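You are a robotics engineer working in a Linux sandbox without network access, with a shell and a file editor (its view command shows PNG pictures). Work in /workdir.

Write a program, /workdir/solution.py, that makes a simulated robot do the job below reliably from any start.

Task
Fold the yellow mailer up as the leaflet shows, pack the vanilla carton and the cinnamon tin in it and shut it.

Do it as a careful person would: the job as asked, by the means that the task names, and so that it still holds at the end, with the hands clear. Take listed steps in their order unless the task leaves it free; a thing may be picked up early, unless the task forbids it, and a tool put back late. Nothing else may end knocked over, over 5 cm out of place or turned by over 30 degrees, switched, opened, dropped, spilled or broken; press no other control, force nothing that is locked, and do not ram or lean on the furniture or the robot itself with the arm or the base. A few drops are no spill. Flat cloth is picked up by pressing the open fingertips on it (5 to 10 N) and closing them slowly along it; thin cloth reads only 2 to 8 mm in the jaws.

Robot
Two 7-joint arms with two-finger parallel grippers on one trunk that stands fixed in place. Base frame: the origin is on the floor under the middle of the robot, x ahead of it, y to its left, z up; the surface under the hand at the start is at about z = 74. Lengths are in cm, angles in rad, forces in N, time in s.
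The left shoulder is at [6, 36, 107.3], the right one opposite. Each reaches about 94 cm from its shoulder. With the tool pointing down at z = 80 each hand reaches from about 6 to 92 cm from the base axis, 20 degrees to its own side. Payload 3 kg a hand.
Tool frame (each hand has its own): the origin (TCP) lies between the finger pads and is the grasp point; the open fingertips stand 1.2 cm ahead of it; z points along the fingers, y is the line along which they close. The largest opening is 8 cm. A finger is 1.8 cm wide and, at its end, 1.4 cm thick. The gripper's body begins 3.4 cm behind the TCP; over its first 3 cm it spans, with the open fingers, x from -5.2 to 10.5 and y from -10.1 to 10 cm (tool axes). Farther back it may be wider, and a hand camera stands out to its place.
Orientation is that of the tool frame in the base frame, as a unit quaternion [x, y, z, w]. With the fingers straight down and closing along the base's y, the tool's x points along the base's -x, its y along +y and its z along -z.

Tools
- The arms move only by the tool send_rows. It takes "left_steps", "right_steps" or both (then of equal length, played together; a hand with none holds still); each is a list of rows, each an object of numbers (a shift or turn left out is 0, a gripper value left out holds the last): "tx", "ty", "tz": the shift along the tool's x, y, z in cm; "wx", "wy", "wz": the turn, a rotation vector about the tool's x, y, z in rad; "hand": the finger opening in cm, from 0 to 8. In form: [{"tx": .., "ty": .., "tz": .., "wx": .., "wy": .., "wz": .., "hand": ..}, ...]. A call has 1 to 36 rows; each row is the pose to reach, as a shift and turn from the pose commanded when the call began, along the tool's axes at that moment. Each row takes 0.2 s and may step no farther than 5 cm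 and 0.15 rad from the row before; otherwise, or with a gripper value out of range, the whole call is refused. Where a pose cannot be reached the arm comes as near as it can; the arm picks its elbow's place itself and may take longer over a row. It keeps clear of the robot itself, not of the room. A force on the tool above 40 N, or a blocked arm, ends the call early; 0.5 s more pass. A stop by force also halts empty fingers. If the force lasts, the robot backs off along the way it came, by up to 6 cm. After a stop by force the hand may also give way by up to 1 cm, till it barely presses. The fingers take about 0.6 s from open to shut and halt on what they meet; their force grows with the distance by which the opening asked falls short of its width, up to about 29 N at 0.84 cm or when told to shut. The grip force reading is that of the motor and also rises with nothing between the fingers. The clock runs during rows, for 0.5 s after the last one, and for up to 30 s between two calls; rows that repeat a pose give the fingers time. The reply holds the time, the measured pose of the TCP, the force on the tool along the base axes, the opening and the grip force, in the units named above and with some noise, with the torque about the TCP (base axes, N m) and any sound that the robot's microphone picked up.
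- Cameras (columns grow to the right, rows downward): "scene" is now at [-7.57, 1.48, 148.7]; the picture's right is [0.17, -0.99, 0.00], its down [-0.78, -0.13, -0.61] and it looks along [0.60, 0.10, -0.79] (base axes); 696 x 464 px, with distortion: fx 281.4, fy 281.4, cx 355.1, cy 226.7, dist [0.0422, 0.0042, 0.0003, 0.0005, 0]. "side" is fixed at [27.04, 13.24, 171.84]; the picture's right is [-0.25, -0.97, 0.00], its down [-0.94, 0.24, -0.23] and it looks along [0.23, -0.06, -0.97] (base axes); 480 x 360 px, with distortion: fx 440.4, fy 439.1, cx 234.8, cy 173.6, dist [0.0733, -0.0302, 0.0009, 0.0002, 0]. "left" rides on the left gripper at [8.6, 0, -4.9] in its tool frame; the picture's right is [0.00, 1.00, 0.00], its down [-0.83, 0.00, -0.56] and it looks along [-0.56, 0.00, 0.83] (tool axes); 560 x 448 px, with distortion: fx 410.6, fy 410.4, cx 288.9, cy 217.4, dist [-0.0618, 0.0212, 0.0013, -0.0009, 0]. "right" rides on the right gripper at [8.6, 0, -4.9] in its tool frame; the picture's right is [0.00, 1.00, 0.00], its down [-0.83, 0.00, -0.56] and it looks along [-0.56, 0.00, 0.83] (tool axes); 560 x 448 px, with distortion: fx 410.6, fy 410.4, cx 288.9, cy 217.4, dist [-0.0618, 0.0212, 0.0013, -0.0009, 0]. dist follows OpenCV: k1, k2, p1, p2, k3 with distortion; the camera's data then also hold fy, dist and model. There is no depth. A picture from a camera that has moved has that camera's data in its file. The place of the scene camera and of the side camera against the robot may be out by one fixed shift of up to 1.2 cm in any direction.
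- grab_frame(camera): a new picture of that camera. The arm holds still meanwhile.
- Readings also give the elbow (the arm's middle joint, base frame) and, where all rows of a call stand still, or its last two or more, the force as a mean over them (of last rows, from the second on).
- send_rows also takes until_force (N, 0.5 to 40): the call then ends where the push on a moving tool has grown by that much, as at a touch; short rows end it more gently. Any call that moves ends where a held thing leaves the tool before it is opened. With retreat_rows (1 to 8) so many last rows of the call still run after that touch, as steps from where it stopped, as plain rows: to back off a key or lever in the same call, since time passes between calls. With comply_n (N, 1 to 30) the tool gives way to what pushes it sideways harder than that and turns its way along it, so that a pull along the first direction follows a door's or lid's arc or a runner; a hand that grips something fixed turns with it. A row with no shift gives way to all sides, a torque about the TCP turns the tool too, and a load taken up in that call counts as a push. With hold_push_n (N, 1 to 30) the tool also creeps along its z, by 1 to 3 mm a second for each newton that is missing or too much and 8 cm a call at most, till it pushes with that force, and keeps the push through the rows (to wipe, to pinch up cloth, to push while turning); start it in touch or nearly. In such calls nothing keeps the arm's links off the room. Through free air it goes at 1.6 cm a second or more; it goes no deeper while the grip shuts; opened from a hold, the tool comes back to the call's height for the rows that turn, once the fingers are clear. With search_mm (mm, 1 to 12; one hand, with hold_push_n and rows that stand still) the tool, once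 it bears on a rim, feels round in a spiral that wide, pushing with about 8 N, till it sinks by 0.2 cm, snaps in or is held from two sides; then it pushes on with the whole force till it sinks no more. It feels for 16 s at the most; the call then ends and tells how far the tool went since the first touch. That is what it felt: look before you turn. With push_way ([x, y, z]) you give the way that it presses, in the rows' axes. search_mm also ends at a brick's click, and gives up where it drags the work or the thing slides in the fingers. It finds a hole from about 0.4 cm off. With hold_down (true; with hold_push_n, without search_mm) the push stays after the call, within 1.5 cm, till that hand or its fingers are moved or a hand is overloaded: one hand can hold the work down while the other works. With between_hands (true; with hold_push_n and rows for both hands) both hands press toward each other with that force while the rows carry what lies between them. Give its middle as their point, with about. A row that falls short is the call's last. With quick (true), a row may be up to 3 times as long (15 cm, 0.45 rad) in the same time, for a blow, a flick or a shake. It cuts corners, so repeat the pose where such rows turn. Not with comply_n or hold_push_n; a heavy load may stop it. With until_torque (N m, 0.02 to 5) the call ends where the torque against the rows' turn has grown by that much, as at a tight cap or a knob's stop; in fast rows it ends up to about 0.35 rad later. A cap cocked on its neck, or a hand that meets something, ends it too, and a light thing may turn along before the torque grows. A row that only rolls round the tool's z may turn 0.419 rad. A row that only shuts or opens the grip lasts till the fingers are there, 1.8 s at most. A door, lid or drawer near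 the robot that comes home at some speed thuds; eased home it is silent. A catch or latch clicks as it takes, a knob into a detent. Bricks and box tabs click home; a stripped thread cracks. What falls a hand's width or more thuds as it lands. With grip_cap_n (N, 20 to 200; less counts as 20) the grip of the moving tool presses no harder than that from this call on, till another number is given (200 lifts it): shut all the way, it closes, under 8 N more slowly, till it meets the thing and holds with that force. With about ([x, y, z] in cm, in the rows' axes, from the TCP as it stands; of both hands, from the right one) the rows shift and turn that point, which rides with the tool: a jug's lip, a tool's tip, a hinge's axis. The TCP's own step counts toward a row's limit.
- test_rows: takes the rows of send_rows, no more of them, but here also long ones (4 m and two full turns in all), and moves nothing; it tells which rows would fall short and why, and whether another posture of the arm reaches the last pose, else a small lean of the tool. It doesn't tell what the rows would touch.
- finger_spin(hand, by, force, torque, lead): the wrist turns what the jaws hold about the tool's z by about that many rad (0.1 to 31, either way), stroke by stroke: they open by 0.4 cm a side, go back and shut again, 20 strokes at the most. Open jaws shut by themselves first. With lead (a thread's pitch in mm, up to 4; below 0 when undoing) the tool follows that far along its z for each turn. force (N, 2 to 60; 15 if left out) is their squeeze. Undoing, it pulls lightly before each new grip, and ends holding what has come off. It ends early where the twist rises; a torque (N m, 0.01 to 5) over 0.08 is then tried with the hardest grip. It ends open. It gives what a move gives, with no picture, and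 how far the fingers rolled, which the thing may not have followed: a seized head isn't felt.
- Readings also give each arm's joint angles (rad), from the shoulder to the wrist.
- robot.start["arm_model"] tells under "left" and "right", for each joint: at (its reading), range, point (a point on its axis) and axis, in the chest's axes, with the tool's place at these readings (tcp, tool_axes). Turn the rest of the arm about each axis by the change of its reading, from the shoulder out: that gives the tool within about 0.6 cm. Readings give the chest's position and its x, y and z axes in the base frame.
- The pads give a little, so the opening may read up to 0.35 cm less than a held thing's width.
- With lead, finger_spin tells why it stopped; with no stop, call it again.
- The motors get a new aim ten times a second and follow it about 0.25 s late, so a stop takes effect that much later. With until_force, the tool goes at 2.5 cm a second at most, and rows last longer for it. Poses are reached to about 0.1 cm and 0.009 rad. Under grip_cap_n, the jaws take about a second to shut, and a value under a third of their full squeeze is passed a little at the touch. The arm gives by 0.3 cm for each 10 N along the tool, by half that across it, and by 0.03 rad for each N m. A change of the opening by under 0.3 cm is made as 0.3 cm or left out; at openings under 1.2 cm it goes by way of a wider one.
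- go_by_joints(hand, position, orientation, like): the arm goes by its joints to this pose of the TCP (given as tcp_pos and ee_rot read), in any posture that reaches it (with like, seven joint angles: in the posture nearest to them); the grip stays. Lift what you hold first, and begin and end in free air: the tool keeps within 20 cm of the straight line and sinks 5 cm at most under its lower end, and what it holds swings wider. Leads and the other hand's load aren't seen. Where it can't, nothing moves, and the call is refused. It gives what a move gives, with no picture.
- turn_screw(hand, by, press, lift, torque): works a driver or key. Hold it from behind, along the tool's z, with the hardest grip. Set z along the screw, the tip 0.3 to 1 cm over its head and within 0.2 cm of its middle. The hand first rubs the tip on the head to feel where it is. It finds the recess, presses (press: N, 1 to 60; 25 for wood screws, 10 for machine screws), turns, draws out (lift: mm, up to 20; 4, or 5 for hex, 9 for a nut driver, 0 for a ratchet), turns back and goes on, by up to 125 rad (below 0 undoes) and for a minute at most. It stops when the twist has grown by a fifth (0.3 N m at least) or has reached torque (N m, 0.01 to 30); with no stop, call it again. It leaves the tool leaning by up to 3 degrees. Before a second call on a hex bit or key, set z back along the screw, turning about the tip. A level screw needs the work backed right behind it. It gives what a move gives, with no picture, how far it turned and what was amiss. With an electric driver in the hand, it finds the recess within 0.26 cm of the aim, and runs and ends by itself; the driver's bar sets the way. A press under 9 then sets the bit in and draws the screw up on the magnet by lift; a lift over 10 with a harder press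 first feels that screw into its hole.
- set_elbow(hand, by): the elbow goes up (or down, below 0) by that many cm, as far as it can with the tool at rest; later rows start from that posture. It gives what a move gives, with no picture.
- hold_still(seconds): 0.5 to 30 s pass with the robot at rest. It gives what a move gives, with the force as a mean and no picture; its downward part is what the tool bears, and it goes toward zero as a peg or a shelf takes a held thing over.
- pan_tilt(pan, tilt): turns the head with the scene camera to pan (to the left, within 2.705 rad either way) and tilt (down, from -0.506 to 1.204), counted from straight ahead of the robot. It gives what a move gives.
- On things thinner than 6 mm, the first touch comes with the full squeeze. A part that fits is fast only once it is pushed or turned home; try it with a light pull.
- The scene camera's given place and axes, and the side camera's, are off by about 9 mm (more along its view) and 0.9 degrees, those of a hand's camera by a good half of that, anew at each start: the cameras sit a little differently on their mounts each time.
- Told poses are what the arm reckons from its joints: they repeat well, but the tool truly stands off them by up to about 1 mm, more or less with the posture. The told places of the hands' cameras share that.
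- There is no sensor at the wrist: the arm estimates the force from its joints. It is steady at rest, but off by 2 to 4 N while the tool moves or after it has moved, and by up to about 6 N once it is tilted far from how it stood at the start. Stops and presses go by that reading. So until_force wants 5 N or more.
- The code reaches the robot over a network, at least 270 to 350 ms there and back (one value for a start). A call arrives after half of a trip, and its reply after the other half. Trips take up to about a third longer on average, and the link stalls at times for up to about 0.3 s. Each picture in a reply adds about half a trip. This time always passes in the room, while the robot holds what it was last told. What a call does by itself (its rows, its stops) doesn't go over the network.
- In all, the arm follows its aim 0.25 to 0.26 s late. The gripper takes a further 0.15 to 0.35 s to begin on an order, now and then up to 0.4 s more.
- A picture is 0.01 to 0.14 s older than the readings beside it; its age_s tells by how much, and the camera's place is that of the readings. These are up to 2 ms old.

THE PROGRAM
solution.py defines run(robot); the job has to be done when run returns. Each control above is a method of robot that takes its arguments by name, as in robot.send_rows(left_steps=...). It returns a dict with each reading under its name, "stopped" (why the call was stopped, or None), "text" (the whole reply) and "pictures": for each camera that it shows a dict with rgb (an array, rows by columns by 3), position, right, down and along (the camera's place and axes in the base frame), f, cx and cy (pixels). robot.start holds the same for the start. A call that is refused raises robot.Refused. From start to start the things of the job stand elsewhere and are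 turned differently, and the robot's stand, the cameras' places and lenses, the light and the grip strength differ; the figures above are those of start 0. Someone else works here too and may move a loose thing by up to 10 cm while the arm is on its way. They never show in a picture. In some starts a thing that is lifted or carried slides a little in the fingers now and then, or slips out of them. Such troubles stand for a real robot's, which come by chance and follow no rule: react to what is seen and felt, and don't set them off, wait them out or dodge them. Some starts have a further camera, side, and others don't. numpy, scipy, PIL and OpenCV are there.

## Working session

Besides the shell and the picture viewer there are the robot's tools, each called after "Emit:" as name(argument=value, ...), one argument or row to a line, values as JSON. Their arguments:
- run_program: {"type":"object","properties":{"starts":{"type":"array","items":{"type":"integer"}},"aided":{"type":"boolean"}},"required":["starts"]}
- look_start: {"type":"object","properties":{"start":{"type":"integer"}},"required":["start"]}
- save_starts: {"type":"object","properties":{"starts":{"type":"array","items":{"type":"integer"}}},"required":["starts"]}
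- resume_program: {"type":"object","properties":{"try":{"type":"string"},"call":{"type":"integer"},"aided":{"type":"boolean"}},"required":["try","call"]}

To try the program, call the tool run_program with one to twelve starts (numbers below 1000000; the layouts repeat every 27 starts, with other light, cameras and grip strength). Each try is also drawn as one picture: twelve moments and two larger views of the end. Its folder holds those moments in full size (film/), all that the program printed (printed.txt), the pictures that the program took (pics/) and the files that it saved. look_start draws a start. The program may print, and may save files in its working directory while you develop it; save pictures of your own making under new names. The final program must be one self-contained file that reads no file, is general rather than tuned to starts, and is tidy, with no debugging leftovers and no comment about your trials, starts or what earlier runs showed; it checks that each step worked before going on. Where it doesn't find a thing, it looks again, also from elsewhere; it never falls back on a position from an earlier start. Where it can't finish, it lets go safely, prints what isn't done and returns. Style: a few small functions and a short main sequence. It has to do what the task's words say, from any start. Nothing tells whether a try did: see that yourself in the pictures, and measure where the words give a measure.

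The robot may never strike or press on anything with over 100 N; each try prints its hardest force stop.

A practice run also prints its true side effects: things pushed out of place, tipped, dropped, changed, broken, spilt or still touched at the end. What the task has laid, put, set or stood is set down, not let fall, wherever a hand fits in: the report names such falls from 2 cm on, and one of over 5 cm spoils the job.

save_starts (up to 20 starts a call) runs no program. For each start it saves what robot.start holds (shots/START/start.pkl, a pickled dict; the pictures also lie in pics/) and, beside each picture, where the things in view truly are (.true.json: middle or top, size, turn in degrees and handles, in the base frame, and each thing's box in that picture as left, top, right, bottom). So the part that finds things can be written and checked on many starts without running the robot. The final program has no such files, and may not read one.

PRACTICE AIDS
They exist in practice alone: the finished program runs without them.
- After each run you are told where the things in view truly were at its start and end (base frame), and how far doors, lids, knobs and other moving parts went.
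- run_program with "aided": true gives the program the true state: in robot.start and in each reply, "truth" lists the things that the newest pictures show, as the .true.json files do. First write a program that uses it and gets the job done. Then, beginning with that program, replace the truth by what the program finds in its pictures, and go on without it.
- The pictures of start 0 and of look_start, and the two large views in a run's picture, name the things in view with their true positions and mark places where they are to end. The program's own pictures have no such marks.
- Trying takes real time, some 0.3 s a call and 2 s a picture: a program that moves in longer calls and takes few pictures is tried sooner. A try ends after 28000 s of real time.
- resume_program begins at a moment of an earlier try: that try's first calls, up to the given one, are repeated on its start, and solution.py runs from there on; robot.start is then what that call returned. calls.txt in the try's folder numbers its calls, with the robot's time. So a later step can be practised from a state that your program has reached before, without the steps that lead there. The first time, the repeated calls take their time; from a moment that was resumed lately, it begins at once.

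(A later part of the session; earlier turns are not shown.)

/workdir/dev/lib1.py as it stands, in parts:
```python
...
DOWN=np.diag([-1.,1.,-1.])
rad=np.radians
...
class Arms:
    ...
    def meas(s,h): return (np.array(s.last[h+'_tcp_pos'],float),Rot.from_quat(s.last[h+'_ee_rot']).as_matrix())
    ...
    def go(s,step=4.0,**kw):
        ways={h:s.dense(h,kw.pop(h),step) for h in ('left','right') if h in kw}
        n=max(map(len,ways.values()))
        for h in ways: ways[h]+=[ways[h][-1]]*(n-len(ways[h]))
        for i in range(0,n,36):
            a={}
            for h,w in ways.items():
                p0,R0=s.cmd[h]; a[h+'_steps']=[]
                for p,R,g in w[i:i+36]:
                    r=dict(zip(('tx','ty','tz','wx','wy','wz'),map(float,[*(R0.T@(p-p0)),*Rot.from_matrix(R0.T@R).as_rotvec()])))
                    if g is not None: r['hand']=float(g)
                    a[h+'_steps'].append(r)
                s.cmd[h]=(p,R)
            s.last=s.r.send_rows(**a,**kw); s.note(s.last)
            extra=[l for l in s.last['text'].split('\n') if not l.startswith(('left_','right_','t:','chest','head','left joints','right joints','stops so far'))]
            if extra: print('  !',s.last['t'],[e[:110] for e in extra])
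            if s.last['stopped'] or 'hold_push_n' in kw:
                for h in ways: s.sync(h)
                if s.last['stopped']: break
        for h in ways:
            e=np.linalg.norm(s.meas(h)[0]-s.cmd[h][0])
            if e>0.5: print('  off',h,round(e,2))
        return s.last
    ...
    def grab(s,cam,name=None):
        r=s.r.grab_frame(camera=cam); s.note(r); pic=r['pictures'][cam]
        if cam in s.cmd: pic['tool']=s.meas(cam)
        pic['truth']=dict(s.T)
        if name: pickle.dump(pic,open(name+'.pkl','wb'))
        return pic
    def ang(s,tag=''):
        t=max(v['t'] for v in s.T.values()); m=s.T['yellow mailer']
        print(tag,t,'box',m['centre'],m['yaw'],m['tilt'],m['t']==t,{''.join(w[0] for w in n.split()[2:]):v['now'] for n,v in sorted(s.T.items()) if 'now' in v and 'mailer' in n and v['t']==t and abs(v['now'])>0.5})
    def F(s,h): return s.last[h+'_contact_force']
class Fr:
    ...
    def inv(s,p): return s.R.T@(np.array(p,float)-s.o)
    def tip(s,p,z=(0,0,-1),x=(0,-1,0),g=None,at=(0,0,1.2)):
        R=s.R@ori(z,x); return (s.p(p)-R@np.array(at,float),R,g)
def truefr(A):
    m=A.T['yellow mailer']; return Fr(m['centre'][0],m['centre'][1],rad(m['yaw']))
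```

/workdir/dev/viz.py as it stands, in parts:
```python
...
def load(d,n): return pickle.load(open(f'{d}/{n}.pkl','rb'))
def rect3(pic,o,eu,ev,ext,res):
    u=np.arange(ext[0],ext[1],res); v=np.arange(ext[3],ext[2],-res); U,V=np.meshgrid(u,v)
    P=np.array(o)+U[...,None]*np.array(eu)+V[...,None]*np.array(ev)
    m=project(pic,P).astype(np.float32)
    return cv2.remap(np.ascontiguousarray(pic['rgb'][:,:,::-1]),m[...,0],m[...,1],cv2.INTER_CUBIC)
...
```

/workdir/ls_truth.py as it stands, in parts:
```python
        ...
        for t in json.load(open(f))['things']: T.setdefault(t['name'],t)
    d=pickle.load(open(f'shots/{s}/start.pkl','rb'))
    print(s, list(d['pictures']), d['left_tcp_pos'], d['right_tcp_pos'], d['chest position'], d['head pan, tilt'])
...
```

Emit:
resume_program(
  try="008_start22",
  call=5,
  aided=true,
)

```text
start 22: the program ran to its end; ended at 72 s after 35 calls; force stops 0; side effects: gift mailer is still touched; picture: runs/009_start22/film.png
truly, at the start (base frame, cm): yellow mailer middle [51.7, -6.1, 74.1], turned -86.0 degrees; vanilla carton middle [58.1, 21.1, 74.8], turned 19.0 degrees; yellow mailer inside top [52.1, -6.1, 74.3], turned -86.0 degrees; cinnamon tin middle [72.9, -24.5, 74.8], turned -99.0 degrees; yellow mailer left inner wall middle [50.4, 12.2, 74.1], turned to 0.0 degrees (shut 90.0, open 0.0); yellow mailer left wall top middle [50.7, 9.0, 74.1], turned to 0.0 degrees (shut 90.0, open 0.0); yellow mailer right inner wall middle [52.9, -24.4, 74.1], turned to 0.0 degrees (shut 90.0, open 0.0); yellow mailer left back ear middle [59.1, 5.3, 74.1], turned to 0.0 degrees (shut 90.0, open 0.0); yellow mailer right wall top middle [52.7, -21.1, 74.1], turned to 0.0 degrees (shut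 90.0, open 0.0); yellow mailer left outer wall middle [50.9, 5.7, 74.1], turned to -0.0 degrees (shut 90.0, open 0.0); yellow mailer right back ear middle [60.6, -16.4, 74.1], turned to 0.0 degrees (shut 90.0, open 0.0); yellow mailer right outer wall middle [52.4, -17.9, 74.1], turned to -0.0 degrees (shut 90.0, open 0.0); yellow mailer left lid wing middle [67.6, 4.9, 74.1], turned to 0.0 degrees (shut 90.0, open 0.0); yellow mailer right lid wing middle [68.9, -14.8, 74.1], turned to 0.0 degrees (shut 90.0, open 0.0); yellow mailer left front ear middle [42.7, 4.2, 74.1], turned to -0.0 degrees (shut 90.0, open 0.0); yellow mailer right front ear middle [44.2, -17.5, 74.1], turned to -0.0 degrees (shut 90.0, open 0.0)
truly, at the end (base frame, cm): yellow mailer middle [51.7, -6.1, 74.1], turned -87.0 degrees; vanilla carton middle [58.1, 21.1, 74.8], turned 19.0 degrees; yellow mailer inside top [52.1, -6.1, 74.3], turned -87.0 degrees; cinnamon tin middle [72.9, -24.5, 74.8], turned -99.0 degrees; yellow mailer front wall middle [43.4, -6.6, 74.2], turned to 1.3 degrees (shut 90.0, open 0.0); yellow mailer right front ear middle [44.1, -17.4, 74.2], turned to 0.0 degrees (shut 90.0, open 0.0); yellow mailer left outer wall middle [51.0, 5.7, 74.2], turned to 0.0 degrees (shut 90.0, open 0.0); yellow mailer left front ear middle [42.9, 4.3, 74.2], turned to 0.0 degrees (shut 90.0, open 0.0); yellow mailer back wall middle [60.0, -5.6, 74.2], turned to 0.0 degrees (shut 90.0, open 0.0); yellow mailer left wall top middle [50.8, 9.0, 74.2], turned to -0.0 degrees (shut 90.0, open 0.0); yellow mailer right outer wall middle [52.4, -17.9, 74.2], turned to 0.0 degrees (shut 90.0, open 0.0); yellow mailer left inner wall middle [50.6, 12.2, 74.2], turned to -0.0 degrees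 (shut 90.0, open 0.0); yellow mailer right wall top middle [52.6, -21.1, 74.2], turned to -0.0 degrees (shut 90.0, open 0.0); yellow mailer right back ear middle [60.5, -16.4, 74.2], turned to 0.0 degrees (shut 90.0, open 0.0); yellow mailer right inner wall middle [52.8, -24.4, 74.2], turned to -0.0 degrees (shut 90.0, open 0.0); yellow mailer lid middle [68.2, -5.1, 74.2], turned to -0.0 degrees (shut 90.0, open 0.0)
truly, parts that move: yellow mailer left inner wall turns from 90 (shut) to 0 (open) degrees: 0 at the start, 0 to 0 on the way, -0 at the end; yellow mailer left wall top turns from 90 (shut) to 0 (open) degrees: 0 at the start, 0 to 0 on the way, -0 at the end; yellow mailer right inner wall turns from 90 (shut) to 0 (open) degrees: 0 at the start, 0 to 0 on the way, -0 at the end; yellow mailer left back ear turns from 90 (shut) to 0 (open) degrees: 0 at the start, 0 to 0 on the way, 0 at the end; yellow mailer right wall top turns from 90 (shut) to 0 (open) degrees: 0 at the start, 0 to 0 on the way, -0 at the end; yellow mailer left outer wall turns from 90 (shut) to 0 (open) degrees: -0 at the start, -0 to -0 on the way, 0 at the end; yellow mailer right back ear turns from 90 (shut) to 0 (open) degrees: 0 at the start, 0 to 0 on the way, 0 at the end; yellow mailer right outer wall turns from 90 (shut) to 0 (open) degrees: -0 at the start, -0 to -0 on the way, 0 at the end
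 12.6 box [51.7, -6.1, 74.1] -86.0 0 True {}
0 16.6 box [51.9, -6.0, 74.1] -85.0 0 True {}
     [  7.08 -12.24   1.25] [-6.6, -0.7, 4.2] [-3.6, 2.7, 14.4]
20 19.1 box [52.1, -6.0, 74.1] -85.0 0 True {}
     [  7.05 -11.69   3.  ] [-0.8, 0.2, -1.0] [-2.4, 1.7, 14.4]
40 21.3 box [52.1, -6.0, 74.1] -85.0 0 True {}
     [  7.1  -10.81   4.64] [-0.8, -0.1, -1.7] [-2.1, 1.8, 14.1]
rel 24.5 box [52.1, -6.0, 74.1] -85.0 0 True {}
     [  7.05 -13.91   4.68] [1.7, 0.3, -0.5] [-2.2, 1.8, 14.2]
0 28.9 box [52.1, -6.0, 74.1] -85.0 0 True {}
     [  7.02 -12.1    1.24] [-7.7, -0.4, 2.1] [-0.6, 0.8, 13.7]
20 31.4 box [52.2, -6.0, 74.1] -84.0 0 True {}
     [  7.03 -11.54   2.91] [-1.9, -1.2, -0.5] [0.6, 0.5, 13.2]
40 33.6 box [52.2, -6.0, 74.1] -84.0 0 True {}
     [  7.07 -10.75   4.43] [-3.6, -2.4, -1.5] [1.4, -0.4, 13.7]
rel 36.9 box [52.2, -6.0, 74.1] -84.0 0 True {}
     [  7.07 -13.84   4.69] [1.2, 0.1, -0.2] [0.2, 0.7, 13.3]
10s 48.3 box [52.2, -6.0, 74.1] -84.0 0 True {}
     [  7.07 -13.86   4.69] [1.2, 0.3, -0.2] [-0.1, 0.7, 13.7]
  off right 0.54
-10 53.1 box [52.6, -5.8, 74.1] -83.0 0 True {}
     [  7.11 -10.45   2.93] [-16.2, -1.8, -2.1] [11.4, -0.6, 10.9]
rel 55.3 box [52.2, -6.0, 74.1] -85.0 0 True {}
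     [  7.04 -13.91   3.15] [1.9, -0.2, -0.1] [2.4, 1.7, 12.6]
  off right 0.86
-8.5 60.2 box [52.8, -5.7, 74.1] -83.0 0 True {'fw': 1.2}
     [ 7.07 -9.27  3.81] [-23.2, -2.7, -3.4] [21.6, 1.2, 7.1]
rel 62.8 box [52.0, -6.0, 74.1] -86.0 0 True {'fw': 1.2}
     [  7.09 -13.9    4.13] [1.0, -0.3, -0.4] [1.8, 2.8, 11.9]
  off right 1.18
-6.8 68.5 box [53.0, -5.5, 74.1] -83.0 0 True {'fw': 1.3}
     [ 7.1  -7.9   3.81] [-34.0, -4.2, -0.3] [33.1, 3.4, 0.9]
rel 71.5 box [51.7, -6.1, 74.1] -87.0 0 True {'fw': 1.3}
     [  7.01 -13.94   4.19] [1.5, -1.0, -1.2] [3.0, 2.2, 11.3]
```

```bash
cd /workdir; cat dev/lib1.py > solution.py; cat >> solution.py <<'E'
def run(robot):
    A=Arms(robot); A.grab('side'); M=truefr(A); A.ang()
    zl=(0,-0.6,-1)
    A.go(left=[M.tip((-6.5,-3.5,12),zl,(0,1,0),0)],right=[M.tip((14,-14,12),x=(1,0,0),g=0)])
    A.go(left=[M.tip((-6.5,-3.5,1.0),zl,(0,1,0))])
    A.go(left=[M.tip((-6.5,-3.5,0.1),zl,(0,1,0))],step=0.1); print(M.inv(A.meas('left')[0]),A.F('left'))
    X=(1,0,0); Z=(0,0,-1)
    def fw(tag): A.grab('side'); A.ang(tag); print('    ',M.inv(A.meas('right')[0]).round(2),A.F('right'),A.F('left'))
    for r in (5.4,5.2):
        A.go(right=[M.tip((7.3,-14,3),x=X),M.tip((7.3,-14,0.4),x=X),M.tip((7.3,-13.2,0.1),x=X)])
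        P=lambda a: M.tip((7.3,-5.4-r*np.cos(rad(a))-1.4,0.04+r*np.sin(rad(a))),x=X)
        A.go(right=[P(0)],step=0.2); fw(0)
        A.go(right=[P(a) for a in (3,6,10,15,20)]); fw(20)
        A.go(right=[P(a) for a in (25,30,35,40)]); fw(40)
        A.grab('left','e1')
        A.go(right=[M.tip((7.3,-14,3.5),x=X)],step=0.5); fw('rel')
        if A.T['yellow mailer front wall']['now']>5: break
        M=truefr(A)
    else: return
    A.last=robot.hold_still(seconds=10); fw('10s')
    for y,z in ((-10,2),(-8.5,3),(-6.8,3)):
        A.go(right=[M.tip((7.3,-14,0.3),x=X),M.tip((7.3,-12,0.3),x=X),M.tip((7.3,y,z),x=X)],step=0.5); fw(y)
        A.go(right=[M.tip((7.3,-14,z),x=X)],step=1); fw('rel')
E
```

```text
(no output)
```

Emit:
run_program(
  starts=[22],
  aided=true,
)

```text
start 22: the program ran to its end; ended at 35 s after 24 calls; force stops 0; side effects: gift mailer is still touched; picture: runs/010_start22/film.png
truly, at the start (base frame, cm): yellow mailer middle [51.7, -6.1, 74.1], turned -86.0 degrees; vanilla carton middle [58.1, 21.1, 74.8], turned 19.0 degrees; yellow mailer inside top [52.1, -6.1, 74.3], turned -86.0 degrees; cinnamon tin middle [72.9, -24.5, 74.8], turned -99.0 degrees; yellow mailer left inner wall middle [50.4, 12.2, 74.1], turned to 0.0 degrees (shut 90.0, open 0.0); yellow mailer left wall top middle [50.7, 9.0, 74.1], turned to 0.0 degrees (shut 90.0, open 0.0); yellow mailer right inner wall middle [52.9, -24.4, 74.1], turned to 0.0 degrees (shut 90.0, open 0.0); yellow mailer left back ear middle [59.1, 5.3, 74.1], turned to 0.0 degrees (shut 90.0, open 0.0); yellow mailer right wall top middle [52.7, -21.1, 74.1], turned to 0.0 degrees (shut 90.0, open 0.0); yellow mailer left outer wall middle [50.9, 5.7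, 74.1], turned to -0.0 degrees (shut 90.0, open 0.0); yellow mailer right back ear middle [60.6, -16.4, 74.1], turned to 0.0 degrees (shut 90.0, open 0.0); yellow mailer right outer wall middle [52.4, -17.9, 74.1], turned to -0.0 degrees (shut 90.0, open 0.0); yellow mailer left lid wing middle [67.6, 4.9, 74.1], turned to 0.0 degrees (shut 90.0, open 0.0); yellow mailer right lid wing middle [68.9, -14.8, 74.1], turned to 0.0 degrees (shut 90.0, open 0.0); yellow mailer left front ear middle [42.7, 4.2, 74.1], turned to -0.0 degrees (shut 90.0, open 0.0); yellow mailer right front ear middle [44.2, -17.5, 74.1], turned to -0.0 degrees (shut 90.0, open 0.0)
truly, at the end (base frame, cm): yellow mailer middle [52.3, -5.9, 74.1], turned -83.0 degrees; vanilla carton middle [58.1, 21.1, 74.8], turned 19.0 degrees; yellow mailer inside top [52.7, -5.9, 74.3], turned -83.0 degrees; cinnamon tin middle [72.9, -24.5, 74.8], turned -99.0 degrees; yellow mailer left outer wall middle [50.9, 5.8, 74.2], turned to 0.0 degrees (shut 90.0, open 0.0); yellow mailer left front ear middle [42.8, 3.9, 74.2], turned to 0.0 degrees (shut 90.0, open 0.0); yellow mailer front wall middle [44.0, -6.9, 74.2], turned to 0.3 degrees (shut 90.0, open 0.0); yellow mailer right front ear middle [45.4, -17.7, 74.2], turned to 0.0 degrees (shut 90.0, open 0.0); yellow mailer left wall top middle [50.5, 9.0, 74.2], turned to -0.0 degrees (shut 90.0, open 0.0); yellow mailer left inner wall middle [50.1, 12.3, 74.2], turned to -0.0 degrees (shut 90.0, open 0.0); yellow mailer back wall middle [60.6, -4.9, 74.2], turned to 0.0 degrees (shut 90.0, open 0.0); yellow mailer right outer wall middle [53.7, -17.7, 74.2], turned to -0.0 degrees (shut 90.0, open 0.0); yellow mailer right wall top middle [54.0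, -20.9, 74.2], turned to -0.0 degrees (shut 90.0, open 0.0); yellow mailer right inner wall middle [54.4, -24.1, 74.2], turned to -0.0 degrees (shut 90.0, open 0.0); yellow mailer left lid wing middle [67.6, 5.8, 74.2], turned to 0.0 degrees (shut 90.0, open 0.0); yellow mailer lid middle [68.7, -4.0, 74.2], turned to -0.0 degrees (shut 90.0, open 0.0)
truly, parts that move: yellow mailer left inner wall turns from 90 (shut) to 0 (open) degrees: 0 at the start, 0 to 0 on the way, -0 at the end; yellow mailer left wall top turns from 90 (shut) to 0 (open) degrees: 0 at the start, 0 to 0 on the way, -0 at the end; yellow mailer right inner wall turns from 90 (shut) to 0 (open) degrees: 0 at the start, 0 to 0 on the way, -0 at the end; yellow mailer left back ear turns from 90 (shut) to 0 (open) degrees: 0 at the start, 0 to 0 on the way, 0 at the end; yellow mailer right wall top turns from 90 (shut) to 0 (open) degrees: 0 at the start, 0 to 0 on the way, -0 at the end; yellow mailer left outer wall turns from 90 (shut) to 0 (open) degrees: -0 at the start, -0 to -0 on the way, 0 at the end; yellow mailer right back ear turns from 90 (shut) to 0 (open) degrees: 0 at the start, 0 to 0 on the way, 0 at the end; yellow mailer right outer wall turns from 90 (shut) to 0 (open) degrees: -0 at the start, -0 to -0 on the way, -0 at the end
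 0.0 box [51.7, -6.1, 74.1] -86.0 0 True {}
  off left 0.63
[-6.49978155 -2.92372019  1.76      ] [-5.9, 3.8, 16.6]
0 14.1 box [51.9, -6.1, 74.1] -85.0 0 True {}
     [  7.41 -12.32   1.23] [-2.8, -1.9, -0.2] [-3.0, 2.2, 14.6]
20 16.5 box [51.9, -6.1, 74.1] -85.0 0 True {}
     [  7.33 -11.88   3.05] [0.5, 0.9, -1.0] [-2.6, 2.6, 14.7]
40 18.8 box [51.9, -6.1, 74.1] -85.0 0 True {}
     [  7.31 -10.91   4.73] [-0.9, 0.5, -1.4] [-2.8, 2.3, 15.2]
rel 22.1 box [51.9, -6.1, 74.1] -85.0 0 True {}
     [  7.29 -14.     4.69] [2.7, -0.2, 0.2] [-2.4, 1.7, 14.6]
0 26.3 box [52.2, -6.0, 74.1] -84.0 0 True {}
     [  7.39 -12.15   1.27] [-5.1, -2.3, 2.3] [-0.9, 1.8, 14.0]
20 28.7 box [52.3, -5.9, 74.1] -83.0 0 True {}
     [  7.35 -11.73   3.06] [-0.3, -0.1, -1.8] [-0.4, 2.1, 14.0]
40 31.2 box [52.3, -5.9, 74.1] -83.0 0 True {}
     [  7.31 -10.76   4.62] [-0.2, 0.3, -1.6] [-0.4, 1.8, 14.0]
rel 34.5 box [52.3, -5.9, 74.1] -83.0 0 True {}
     [  7.33 -14.01   4.68] [2.1, 0.3, -0.3] [-0.3, 1.8, 13.8]
```

```bash
cd /workdir
cat dev/lib1.py > solution.py; cat >> solution.py <<'E'
def run(robot):
    A=Arms(robot); A.grab('side'); M=truefr(A); A.ang()
    zl=(0,-0.6,-1); X=(0,-1,0)
    A.go(left=[M.tip((0,-3.5,12),zl,(0,1,0),8)],right=[M.tip((14,-16,12),x=X,g=0)])
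    A.go(left=[M.tip((0,-3.5,1.0),zl,(0,1,0))])
    A.go(left=[M.tip((0,-3.5,0.1),zl,(0,1,0))],step=0.1); print(M.inv(A.meas('left')[0]),A.F('left'))
    def fw(tag): A.grab('side'); A.ang(tag); print('    ',M.inv(A.meas('right')[0]).round(2),A.F('right'),A.F('left'))
    A.go(right=[M.tip((3,-16,8),x=X)])
    for r in (5.5,5.2):
        A.go(right=[M.tip((3,-14,3),x=X),M.tip((3,-14,0.4),x=X),M.tip((3,-12.8,0.1),x=X)])
        P=lambda a: M.tip((3,-5.4-r*np.cos(rad(a))-0.9,0.0+r*np.sin(rad(a))),x=X)
        A.go(right=[P(0)],step=0.2); fw(0)
        A.go(right=[P(a) for a in (3,6,10,15,20)]); fw(20)
        A.go(right=[P(a) for a in (25,30,35,40)]); fw(40)
        A.grab('left','e1')
        A.go(right=[M.tip((3,-14,3.5),x=X)],step=0.5); fw('rel')
        if A.T['yellow mailer front wall']['now']>5: break
        M=truefr(A)
    else: return
    A.last=robot.hold_still(seconds=10); fw('10s')
    Z=(0,0.6,-1)
    for y,z in ((-9,2),(-7.5,3),(-6.3,3)):
        A.go(right=[M.tip((3,-14,2),Z,x=X),M.tip((3,-13,0.6),Z,x=X),M.tip((3,-11,0.6),Z,x=X),M.tip((3,y,z),Z,x=X)],step=0.5); fw(y)
        A.go(right=[M.tip((3,-14,z),Z,x=X)],step=1); fw('rel')
E
```

```text
(no output)
```

Emit:
run_program(
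  starts=[22],
  aided=true,
)

```text
start 22: the program ran to its end; ended at 36 s after 25 calls; force stops 3, the hardest at 55 N; side effects: gift mailer is still touched; picture: runs/011_start22/film.png
truly, at the start (base frame, cm): yellow mailer middle [51.7, -6.1, 74.1], turned -86.0 degrees; vanilla carton middle [58.1, 21.1, 74.8], turned 19.0 degrees; yellow mailer inside top [52.1, -6.1, 74.3], turned -86.0 degrees; cinnamon tin middle [72.9, -24.5, 74.8], turned -99.0 degrees; yellow mailer left inner wall middle [50.4, 12.2, 74.1], turned to 0.0 degrees (shut 90.0, open 0.0); yellow mailer left wall top middle [50.7, 9.0, 74.1], turned to 0.0 degrees (shut 90.0, open 0.0); yellow mailer right inner wall middle [52.9, -24.4, 74.1], turned to 0.0 degrees (shut 90.0, open 0.0); yellow mailer left back ear middle [59.1, 5.3, 74.1], turned to 0.0 degrees (shut 90.0, open 0.0); yellow mailer right wall top middle [52.7, -21.1, 74.1], turned to 0.0 degrees (shut 90.0, open 0.0); yellow mailer left outer wall middle [50.9, 5.7, 74.1], turned to -0.0 degrees (shut 90.0, open 0.0); yellow mailer right back ear middle [60.6, -16.4, 74.1], turned to 0.0 degrees (shut 90.0, open 0.0); yellow mailer right outer wall middle [52.4, -17.9, 74.1], turned to -0.0 degrees (shut 90.0, open 0.0); yellow mailer left lid wing middle [67.6, 4.9, 74.1], turned to 0.0 degrees (shut 90.0, open 0.0); yellow mailer right lid wing middle [68.9, -14.8, 74.1], turned to 0.0 degrees (shut 90.0, open 0.0); yellow mailer left front ear middle [42.7, 4.2, 74.1], turned to -0.0 degrees (shut 90.0, open 0.0); yellow mailer right front ear middle [44.2, -17.5, 74.1], turned to -0.0 degrees (shut 90.0, open 0.0)
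truly, at the end (base frame, cm): yellow mailer middle [51.9, -6.1, 74.2], turned -86.0 degrees; vanilla carton middle [58.1, 21.1, 74.8], turned 19.0 degrees; yellow mailer inside top [52.3, -6.1, 74.3], turned -86.0 degrees; cinnamon tin middle [72.9, -24.5, 74.8], turned -99.0 degrees; yellow mailer front wall middle [43.7, -6.8, 74.2], turned to 1.3 degrees (shut 90.0, open 0.0); yellow mailer right front ear middle [44.6, -17.6, 74.2], turned to 0.0 degrees (shut 90.0, open 0.0); yellow mailer back wall middle [60.3, -5.5, 74.2], turned to -0.0 degrees (shut 90.0, open 0.0); yellow mailer right outer wall middle [52.8, -17.9, 74.2], turned to 0.0 degrees (shut 90.0, open 0.0); yellow mailer left front ear middle [43.0, 4.1, 74.2], turned to 0.0 degrees (shut 90.0, open 0.0); yellow mailer left outer wall middle [51.1, 5.6, 74.2], turned to 0.0 degrees (shut 90.0, open 0.0); yellow mailer right wall top middle [53.1, -21.2, 74.2], turned to -0.0 degrees (shut 90.0, open 0.0); yellow mailer left wall top middle [50.8, 8.9, 74.2], turned to -0.0 degrees (shut 90.0, open 0.0); yellow mailer right back ear middle [60.9, -16.4, 74.2], turned to 0.0 degrees (shut 90.0, open 0.0); yellow mailer left back ear middle [59.3, 5.3, 74.2], turned to 0.0 degrees (shut 90.0, open 0.0); yellow mailer right inner wall middle [53.3, -24.4, 74.2], turned to -0.0 degrees (shut 90.0, open 0.0); yellow mailer left inner wall middle [50.6, 12.1, 74.2], turned to -0.0 degrees (shut 90.0, open 0.0)
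truly, parts that move: yellow mailer left inner wall turns from 90 (shut) to 0 (open) degrees: 0 at the start, 0 to 0 on the way, -0 at the end; yellow mailer left wall top turns from 90 (shut) to 0 (open) degrees: 0 at the start, 0 to 0 on the way, -0 at the end; yellow mailer right inner wall turns from 90 (shut) to 0 (open) degrees: 0 at the start, 0 to 0 on the way, -0 at the end; yellow mailer left back ear turns from 90 (shut) to 0 (open) degrees: 0 at the start, 0 to 0 on the way, 0 at the end; yellow mailer right wall top turns from 90 (shut) to 0 (open) degrees: 0 at the start, 0 to 0 on the way, -0 at the end; yellow mailer left outer wall turns from 90 (shut) to 0 (open) degrees: -0 at the start, -0 to -0 on the way, 0 at the end; yellow mailer right back ear turns from 90 (shut) to 0 (open) degrees: 0 at the start, 0 to 0 on the way, 0 at the end; yellow mailer right outer wall turns from 90 (shut) to 0 (open) degrees: -0 at the start, -0 to -0 on the way, 0 at the end
 0.0 box [51.7, -6.1, 74.1] -86.0 0 True {}
  off left 0.66
[ 0.07981442 -2.872565    1.78      ] [-3.3, 1.2, 13.5]
0 15.9 box [51.9, -6.1, 74.1] -86.0 0 True {}
     [  3.   -11.97   1.23] [-7.4, -2.9, 4.5] [-1.2, 0.6, 13.4]
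  ! 18.0 ['right hand out of reach, approached as far as the arm can: row 3 (row 3: the arm would meet the other arm; sho']
  off right 1.3
20 18.0 box [51.9, -6.1, 74.1] -86.0 0 True {'fw': 1.3}
     [  2.98 -11.77   1.82] [-0.2, -0.1, -0.8] [-0.7, 0.5, 13.8]
  ! 19.6 ['right hand out of reach, approached as far as the arm can: row 1 (row 1: the arm would meet the other arm; sho']
  off right 3.19
40 19.6 box [51.9, -6.1, 74.1] -86.0 0 True {'fw': 1.3}
     [  3.   -11.78   1.81] [-0.3, -0.1, -0.8] [-0.4, 0.3, 13.4]
  off right 3.13
rel 23.0 box [51.9, -6.1, 74.1] -86.0 0 True {'fw': 1.3}
     [  3.01 -15.2    1.81] [2.3, -1.0, 0.0] [-0.5, 0.2, 13.4]
  off right 3.49
  ! 26.8 ['stopped in row 5 (right hand): the force on the tool passed its limit at 43 N (the readings are from after the']
0 26.8 box [52.0, -6.1, 74.2] -86.0 0 True {'fw': 1.3}
     [  2.94 -14.72  -1.63] [-5.0, -0.3, 0.7] [-0.3, -0.7, 0.3]
  ! 28.7 ['right hand out of reach, approached as far as the arm can: row 2 (row 2: the arm would meet the other arm; sho', 'stopped in row 3 (right hand): the force on the tool passed its limit at 55 N (the readings are from after the']
20 28.7 box [51.9, -6.1, 74.1] -86.0 0 True {'fw': 1.3}
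     [  3.11 -14.74  -1.18] [-5.7, -0.8, 1.5] [-1.1, -1.3, 0.6]
  ! 30.8 ['right hand out of reach, approached as far as the arm can: row 2 (row 2: the arm would meet the other arm; sho', 'stopped in row 2 (right hand): the force on the tool passed its limit at 42 N (the readings are from after the']
40 30.8 box [51.9, -6.1, 74.2] -86.0 0 True {'fw': 1.3}
     [  3.18 -14.64  -0.45] [-4.2, 0.3, -0.1] [-1.1, -1.9, -0.9]
rel 35.0 box [51.9, -6.1, 74.2] -86.0 0 True {'fw': 1.3}
     [  3.   -13.98   4.67] [0.1, 0.1, -1.0] [-0.7, -1.6, -1.7]
```

```bash
cd /workdir; ls runs/011_start22/film; python3 - <<'E'
import cv2,glob,numpy as np
f=sorted(glob.glob('runs/011_start22/film/*.png')); print(cv2.imread(f[0]).shape)
cv2.imwrite('v/a.png',np.hstack([cv2.imread(f[i]) for i in (6,7)]))
E
```

```text
00_0s.png
01_6s.png
02_6s.png
03_12s.png
04_18s.png
05_18s.png
06_23s.png
07_23s.png
08_29s.png
09_35s.png
10_35s.png
11_36s.png
(400, 640, 3)
```

View /workdir/v/a.png

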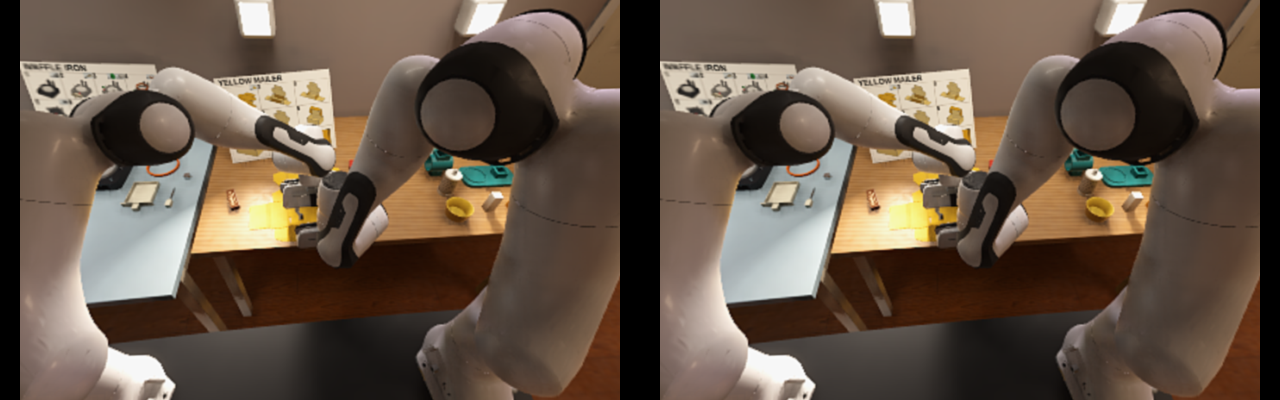

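```bash
cd /workdir; python3 - <<'E'
s=open('dev/lib1.py').read()
s=s.replace("if s.last['stopped'] or 'hold_push_n' in kw:","if s.last['stopped'] or 'hold_push_n' in kw or 'out of reach' in s.last['text']:")
s=s.replace("[e[:110] for e in extra]","[e[:260] for e in extra]")
open('dev/lib1.py','w').write(s)
E
python3 - <<'E'
import sys; sys.path.insert(0,'dev')
from viz import *
o=[]
for s in (0,5,13,20,22,9):
    p=pickle.load(open(f'shots/{s}/start.pkl','rb'))['pictures']['scene']
    ext=(-70,60,5,115);res=0.21
    im=rect3(p,(0,0,74),(0,-1,0),(1,0,0),ext,res)
    for x in range(10,115,10):
        y=int((ext[3]-x)/res); cv2.line(im,(0,y),(im.shape[1],y),(255,255,0),1); cv2.putText(im,str(x),(0,y-2),0,0.45,(255,255,255),1)
    for y in range(-60,60,20):
        x=int((y-ext[0])/res); cv2.line(im,(x,0),(x,im.shape[0]),(255,255,0),1); cv2.putText(im,str(-y),(x,12),0,0.45,(255,255,255),1)
    cv2.putText(im,f'start {s}',(250,510),0,0.7,(0,255,0),2)
    o.append(im)
cv2.imwrite('v/a.png',np.vstack([np.hstack(o[:3]),np.hstack(o[3:])]))
E
```

```text
(no output)
```

View /workdir/v/a.png

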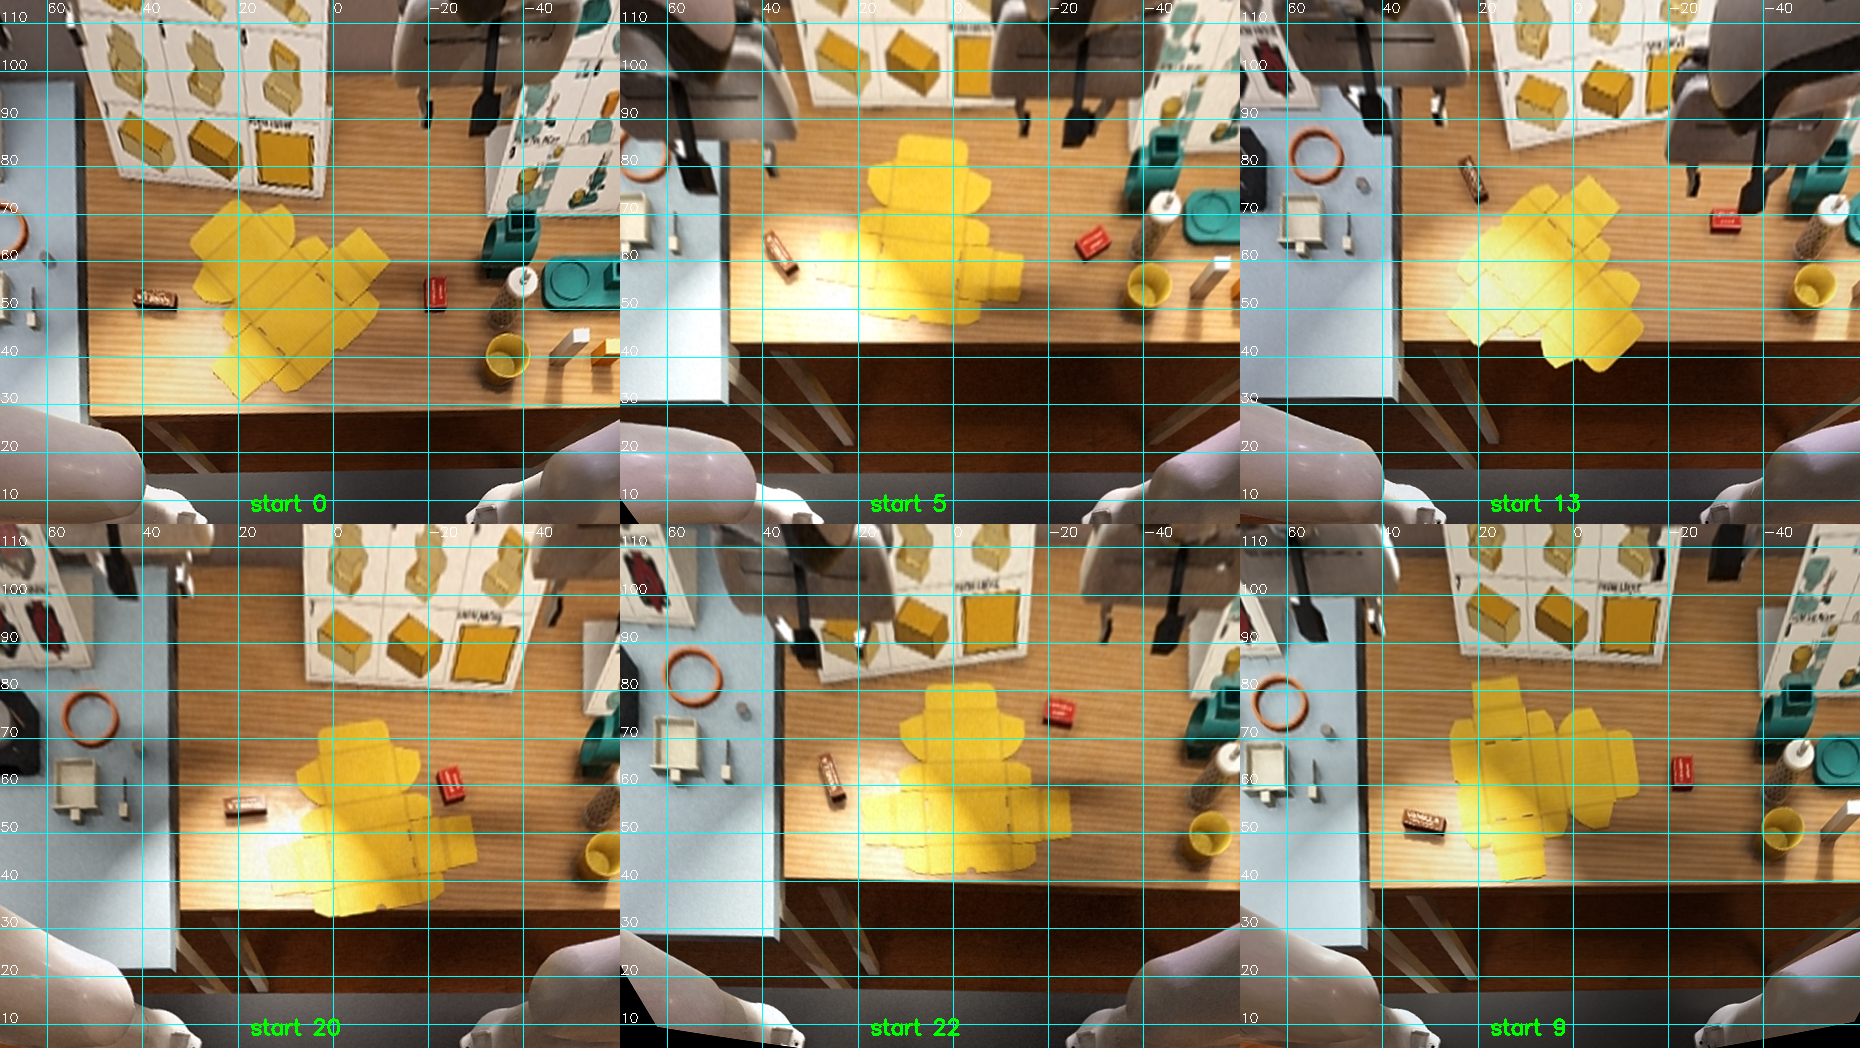

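```bash
cd /workdir
cat dev/lib1.py > solution.py; cat >> solution.py <<'E'
def run(robot):
    A=Arms(robot); M=truefr(A); A.ang()
    X=(-1,0,0)
    A.go(left=[M.tip((0,0,12),x=X,g=8),M.tip((0,0,0.9),x=X)])
    A.go(left=[M.tip((0,0,0.1),x=X)],step=0.1); print(M.inv(A.meas('left')[0]),A.F('left'))
    M=Fr(38.5+5.4+1.0,0,rad(-90))
    A.go(left=[M.tip((0,0,0.1),x=X)],step=1); print(M.inv(A.meas('left')[0]),A.F('left'))
    A.go(left=[M.tip((0,0,8),x=X),M.tip((-25,5,25),x=X)])
    def fw(tag): A.grab('side'); A.ang(tag); print('    ',M.inv(A.meas('right')[0]).round(2),A.F('right'),A.last['right_gripper_width'])
    fw('dragged')
    def P(a,r,g=None,n=0):
        a=rad(a); d=np.array([0,-np.cos(a),np.sin(a)]); nn=np.array([0,np.sin(a),np.cos(a)])
        return M.tip(np.array([3,-5.4,0.15])+d*r+nn*n,-d,(1,0,0),g)
    Z=(0,np.cos(rad(55)),-np.sin(rad(55))); X=(1,0,0)
    low=lambda y,z,w: M.tip((3,y+w/2*np.sin(rad(55)),z+w/2*np.cos(rad(55))),Z,X,w)
    A.go(right=[low(-13,10,5),low(-13,-1.6,5),low(-10.2,-1.6,5)]); fw('under')
    A.go(right=[low(-9.5,2,5),P(55,3.6,0.7)],step=0.6); fw('closed')
    A.go(right=[P(55,3.6,0)]*3); fw('shut')
    for a in (55,70,90,105,120):
        A.go(right=[P(b,3.6) for b in range(55,a+1,5)]); fw(a)
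        for n,b in enumerate(range(a,a-36,-5)):
            pass
        A.go(right=[P(a,3.6,7)]*4); fw('  rel')
        if a==90: A.last=robot.hold_still(seconds=20); fw('  20s')
        A.go(right=[P(max(55,a-15),3.6,7)]+[P(max(55,a-15),3.6,0)]*4)
        A.go(right=[P(b,3.6) for b in range(max(55,a-15),54,-5)][:1])
        if a<120:
            pass
E
python3 - <<'E'
s=open('/workdir/solution.py').read()
i=s.index("    for a in (55,70,90,105,120):")
s=s[:i]+'''    cur=55
    for a in (55,70,90,105,120):
        A.go(right=[P(b,3.6) for b in list(range(cur,a,5))+[a]]); fw(a)
        A.go(right=[P(a,3.6,7)]*4); fw('  rel')
        if a==90: A.last=robot.hold_still(seconds=20); fw('  20s')
        cur=int(max(55,A.T['yellow mailer front wall']['now']))
        A.go(right=[P(cur,3.6,7)]+[P(cur,3.6,0)]*4)
    A.go(right=[P(cur,3.6,7)]*3+[P(cur,12,7)]); fw('end')
'''
open('/workdir/solution.py','w').write(s)
E
```

```text
(no output)
```

Emit:
run_program(
  starts=[22],
  aided=true,
)

```text
start 22: the program ran to its end; ended at 96 s after 40 calls; force stops 0; side effects: none; picture: runs/012_start22/film.png
truly, at the start (base frame, cm): yellow mailer middle [51.7, -6.1, 74.1], turned -86.0 degrees; vanilla carton middle [58.1, 21.1, 74.8], turned 19.0 degrees; yellow mailer inside top [52.1, -6.1, 74.3], turned -86.0 degrees; cinnamon tin middle [72.9, -24.5, 74.8], turned -99.0 degrees; yellow mailer left inner wall middle [50.4, 12.2, 74.1], turned to 0.0 degrees (shut 90.0, open 0.0); yellow mailer left wall top middle [50.7, 9.0, 74.1], turned to 0.0 degrees (shut 90.0, open 0.0); yellow mailer right inner wall middle [52.9, -24.4, 74.1], turned to 0.0 degrees (shut 90.0, open 0.0); yellow mailer left back ear middle [59.1, 5.3, 74.1],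 turned to 0.0 degrees (shut 90.0, open 0.0); yellow mailer right wall top middle [52.7, -21.1, 74.1], turned to 0.0 degrees (shut 90.0, open 0.0); yellow mailer left outer wall middle [50.9, 5.7, 74.1], turned to -0.0 degrees (shut 90.0, open 0.0); yellow mailer right back ear middle [60.6, -16.4, 74.1], turned to 0.0 degrees (shut 90.0, open 0.0); yellow mailer right outer wall middle [52.4, -17.9, 74.1], turned to -0.0 degrees (shut 90.0, open 0.0); yellow mailer left lid wing middle [67.6, 4.9, 74.1], turned to 0.0 degrees (shut 90.0, open 0.0); yellow mailer right lid wing middle [68.9, -14.8, 74.1], turned to 0.0 degrees (shut 90.0, open 0.0); yellow mailer left front ear middle [42.7, 4.2, 74.1], turned to -0.0 degrees (shut 90.0, open 0.0); yellow mailer right front ear middle [44.2, -17.5, 74.1], turned to -0.0 degrees (shut 90.0, open 0.0)
truly, at the end (base frame, cm): yellow mailer middle [47.7, -2.6, 74.2], turned -89.0 degrees; vanilla carton middle [58.1, 21.1, 74.8], turned 19.0 degrees; yellow mailer inside top [48.1, -2.6, 74.3], turned -89.0 degrees; cinnamon tin middle [72.9, -24.5, 74.8], turned -99.0 degrees; yellow mailer front wall middle [39.4, -2.6, 74.1], turned to -0.0 degrees (shut 90.0, open 0.0); yellow mailer right front ear middle [39.6, -13.5, 74.2], turned to 0.0 degrees (shut 90.0, open 0.0); yellow mailer left front ear middle [39.4, 8.2, 74.2], turned to 0.0 degrees (shut 90.0, open 0.0); yellow mailer right outer wall middle [47.9, -14.4, 74.2], turned to 0.0 degrees (shut 90.0, open 0.0); yellow mailer left outer wall middle [47.6, 9.2, 74.2], turned to 0.0 degrees (shut 90.0, open 0.0); yellow mailer right wall top middle [47.9, -17.6, 74.2], turned to 0.0 degrees (shut 90.0, open 0.0); yellow mailer left wall top middle [47.6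, 12.5, 74.2], turned to -0.0 degrees (shut 90.0, open 0.0); yellow mailer right inner wall middle [47.9, -20.9, 74.2], turned to 0.0 degrees (shut 90.0, open 0.0); yellow mailer back wall middle [56.1, -2.5, 74.2], turned to 0.0 degrees (shut 90.0, open 0.0); yellow mailer left inner wall middle [47.5, 15.7, 74.2], turned to -0.0 degrees (shut 90.0, open 0.0); yellow mailer right back ear middle [56.1, -13.3, 74.2], turned to 0.0 degrees (shut 90.0, open 0.0); yellow mailer left back ear middle [55.8, 8.4, 74.2], turned to 0.0 degrees (shut 90.0, open 0.0)
truly, parts that move: yellow mailer left inner wall turns from 90 (shut) to 0 (open) degrees: 0 at the start, 0 to 0 on the way, -0 at the end; yellow mailer left wall top turns from 90 (shut) to 0 (open) degrees: 0 at the start, 0 to 0 on the way, -0 at the end; yellow mailer right inner wall turns from 90 (shut) to 0 (open) degrees: 0 at the start, 0 to 0 on the way, 0 at the end; yellow mailer left back ear turns from 90 (shut) to 0 (open) degrees: 0 at the start, 0 to 0 on the way, 0 at the end; yellow mailer right wall top turns from 90 (shut) to 0 (open) degrees: 0 at the start, 0 to 0 on the way, 0 at the end; yellow mailer left outer wall turns from 90 (shut) to 0 (open) degrees: -0 at the start, -0 to -0 on the way, 0 at the end; yellow mailer right back ear turns from 90 (shut) to 0 (open) degrees: 0 at the start, 0 to 0 on the way, 0 at the end; yellow mailer right outer wall turns from 90 (shut) to 0 (open) degrees: -0 at the start, -0 to -0 on the way, 0 at the end
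 0.0 box [51.7, -6.1, 74.1] -86.0 0 True {}
[ 0.01646346 -0.05127333  1.52      ] [0.0, 0.8, 5.2]
[-0.01 -0.06  1.55] [1.9, -1.9, 5.2]
dragged 12.1 box [47.7, -2.6, 74.2] -89.0 0 True {}
     [28.72 15.23 23.67] [-0.1, 0.0, -0.2] 8.01
under 16.8 box [47.7, -2.6, 74.2] -89.0 0 True {}
     [ 3.02 -8.85  0.81] [-1.6, 1.6, 1.5] 5.01
closed 20.5 box [47.7, -2.6, 74.2] -89.0 0 True {}
     [ 3.02 -8.17  4.06] [-0.1, 1.6, 1.6] 0.7
shut 22.8 box [47.7, -2.6, 74.2] -89.0 0 True {}
     [ 3.02 -8.16  4.06] [-0.1, 1.6, 1.5] 0.0
55 24.4 box [47.7, -2.6, 74.2] -89.0 0 True {}
     [ 3.02 -8.16  4.06] [-0.2, 1.6, 1.5] 0.0
  rel 27.1 box [47.7, -2.6, 74.2] -89.0 0 True {}
     [ 3.02 -8.16  4.06] [-0.1, 1.6, 1.6] 6.97
70 32.3 box [47.7, -2.6, 74.2] -89.0 0 True {}
     [ 2.98 -7.07  4.6 ] [0.1, 0.4, 0.1] 0.0
  rel 35.2 box [47.7, -2.6, 74.2] -89.0 0 True {}
     [ 3.01 -7.05  4.61] [-0.1, 0.5, 0.0] 7.0
90 41.5 box [47.7, -2.6, 74.2] -89.0 0 True {}
     [ 2.98 -5.44  4.96] [-0.1, -1.1, -0.1] 0.0
  rel 44.3 box [47.7, -2.6, 74.2] -89.0 0 True {}
     [ 3.02 -5.39  4.96] [-0.6, -0.3, 0.0] 7.03
  20s 65.7 box [47.7, -2.6, 74.2] -89.0 0 True {}
     [ 3.01 -5.39  4.95] [-0.8, -0.3, 0.0] 7.03
105 73.4 box [47.7, -2.6, 74.2] -89.0 0 True {}
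     [ 3.01 -4.13  4.82] [-0.5, -0.9, -0.5] 0.0
  rel 76.2 box [47.7, -2.6, 74.2] -89.0 0 True {}
     [ 2.97 -4.16  4.85] [-1.2, -0.5, -0.5] 6.97
120 84.7 box [47.7, -2.6, 74.2] -89.0 0 True {}
     [ 2.99 -2.94  4.36] [-0.7, 0.6, -0.1] 0.0
  rel 87.6 box [47.7, -2.6, 74.2] -89.0 0 True {}
     [ 3.   -2.93  4.35] [-0.5, 0.5, -0.1] 7.0
end 95.3 box [47.7, -2.6, 74.2] -89.0 0 True {}
     [  3.05 -13.    10.99] [0.4, 1.7, 1.7] 6.97
```

```bash
cd /workdir; cat dev/lib1.py > solution.py; cat >> solution.py <<'E'
def run(robot):
    A=Arms(robot); M=truefr(A); A.ang()
    A.go(right=[(A.cmd['right'][0]+[-10,-15,10],DOWN)])
    def drag(z,d,da=0,step=1,Z=(0,0,-1),g=8,X=(-1,0,0),lift=0.0):
        M=truefr(A); o=M.o.copy(); yaw=A.T['yellow mailer']['yaw']
        A.go(left=[M.tip((0,2,3),Z,X,g),M.tip((0,2,0.7+lift),Z,X)])
        A.go(left=[M.tip((0,2,z+lift),Z,X)],step=0.1); f0=A.F('left')
        N=Fr(o[0]+d[0],o[1]+d[1],rad(yaw+da))
        A.go(left=[N.tip((0,2,z+lift),Z,X)],step=step); f1=A.F('left')
        A.go(left=[N.tip((0,2,3),Z,X)])
        A.grab('scene'); m=A.T['yellow mailer']
        print(z,d,da,step,Z,g,'->',np.round(np.array(m['centre'])-o,1)[:2],m['yaw']-yaw,f0,f1)
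    drag(0.2,(0,5)); drag(-0.15,(0,-5)); drag(0.1,(-5,0)); drag(0.1,(5,0),step=0.25); drag(0.1,(0,5),step=3)
    drag(0.0,(0,-5),g=0)
    drag(0.0,(0,5),Z=(0.3,0,-1),lift=0.26)
    drag(0.0,(0,-5),Z=(0.3,0,-1),lift=0.26)
    drag(0.0,(-5,0),Z=(0.3,0,-1),lift=0.26)
    drag(0.0,(0,0),da=20)
E
```

```text
(no output)
```

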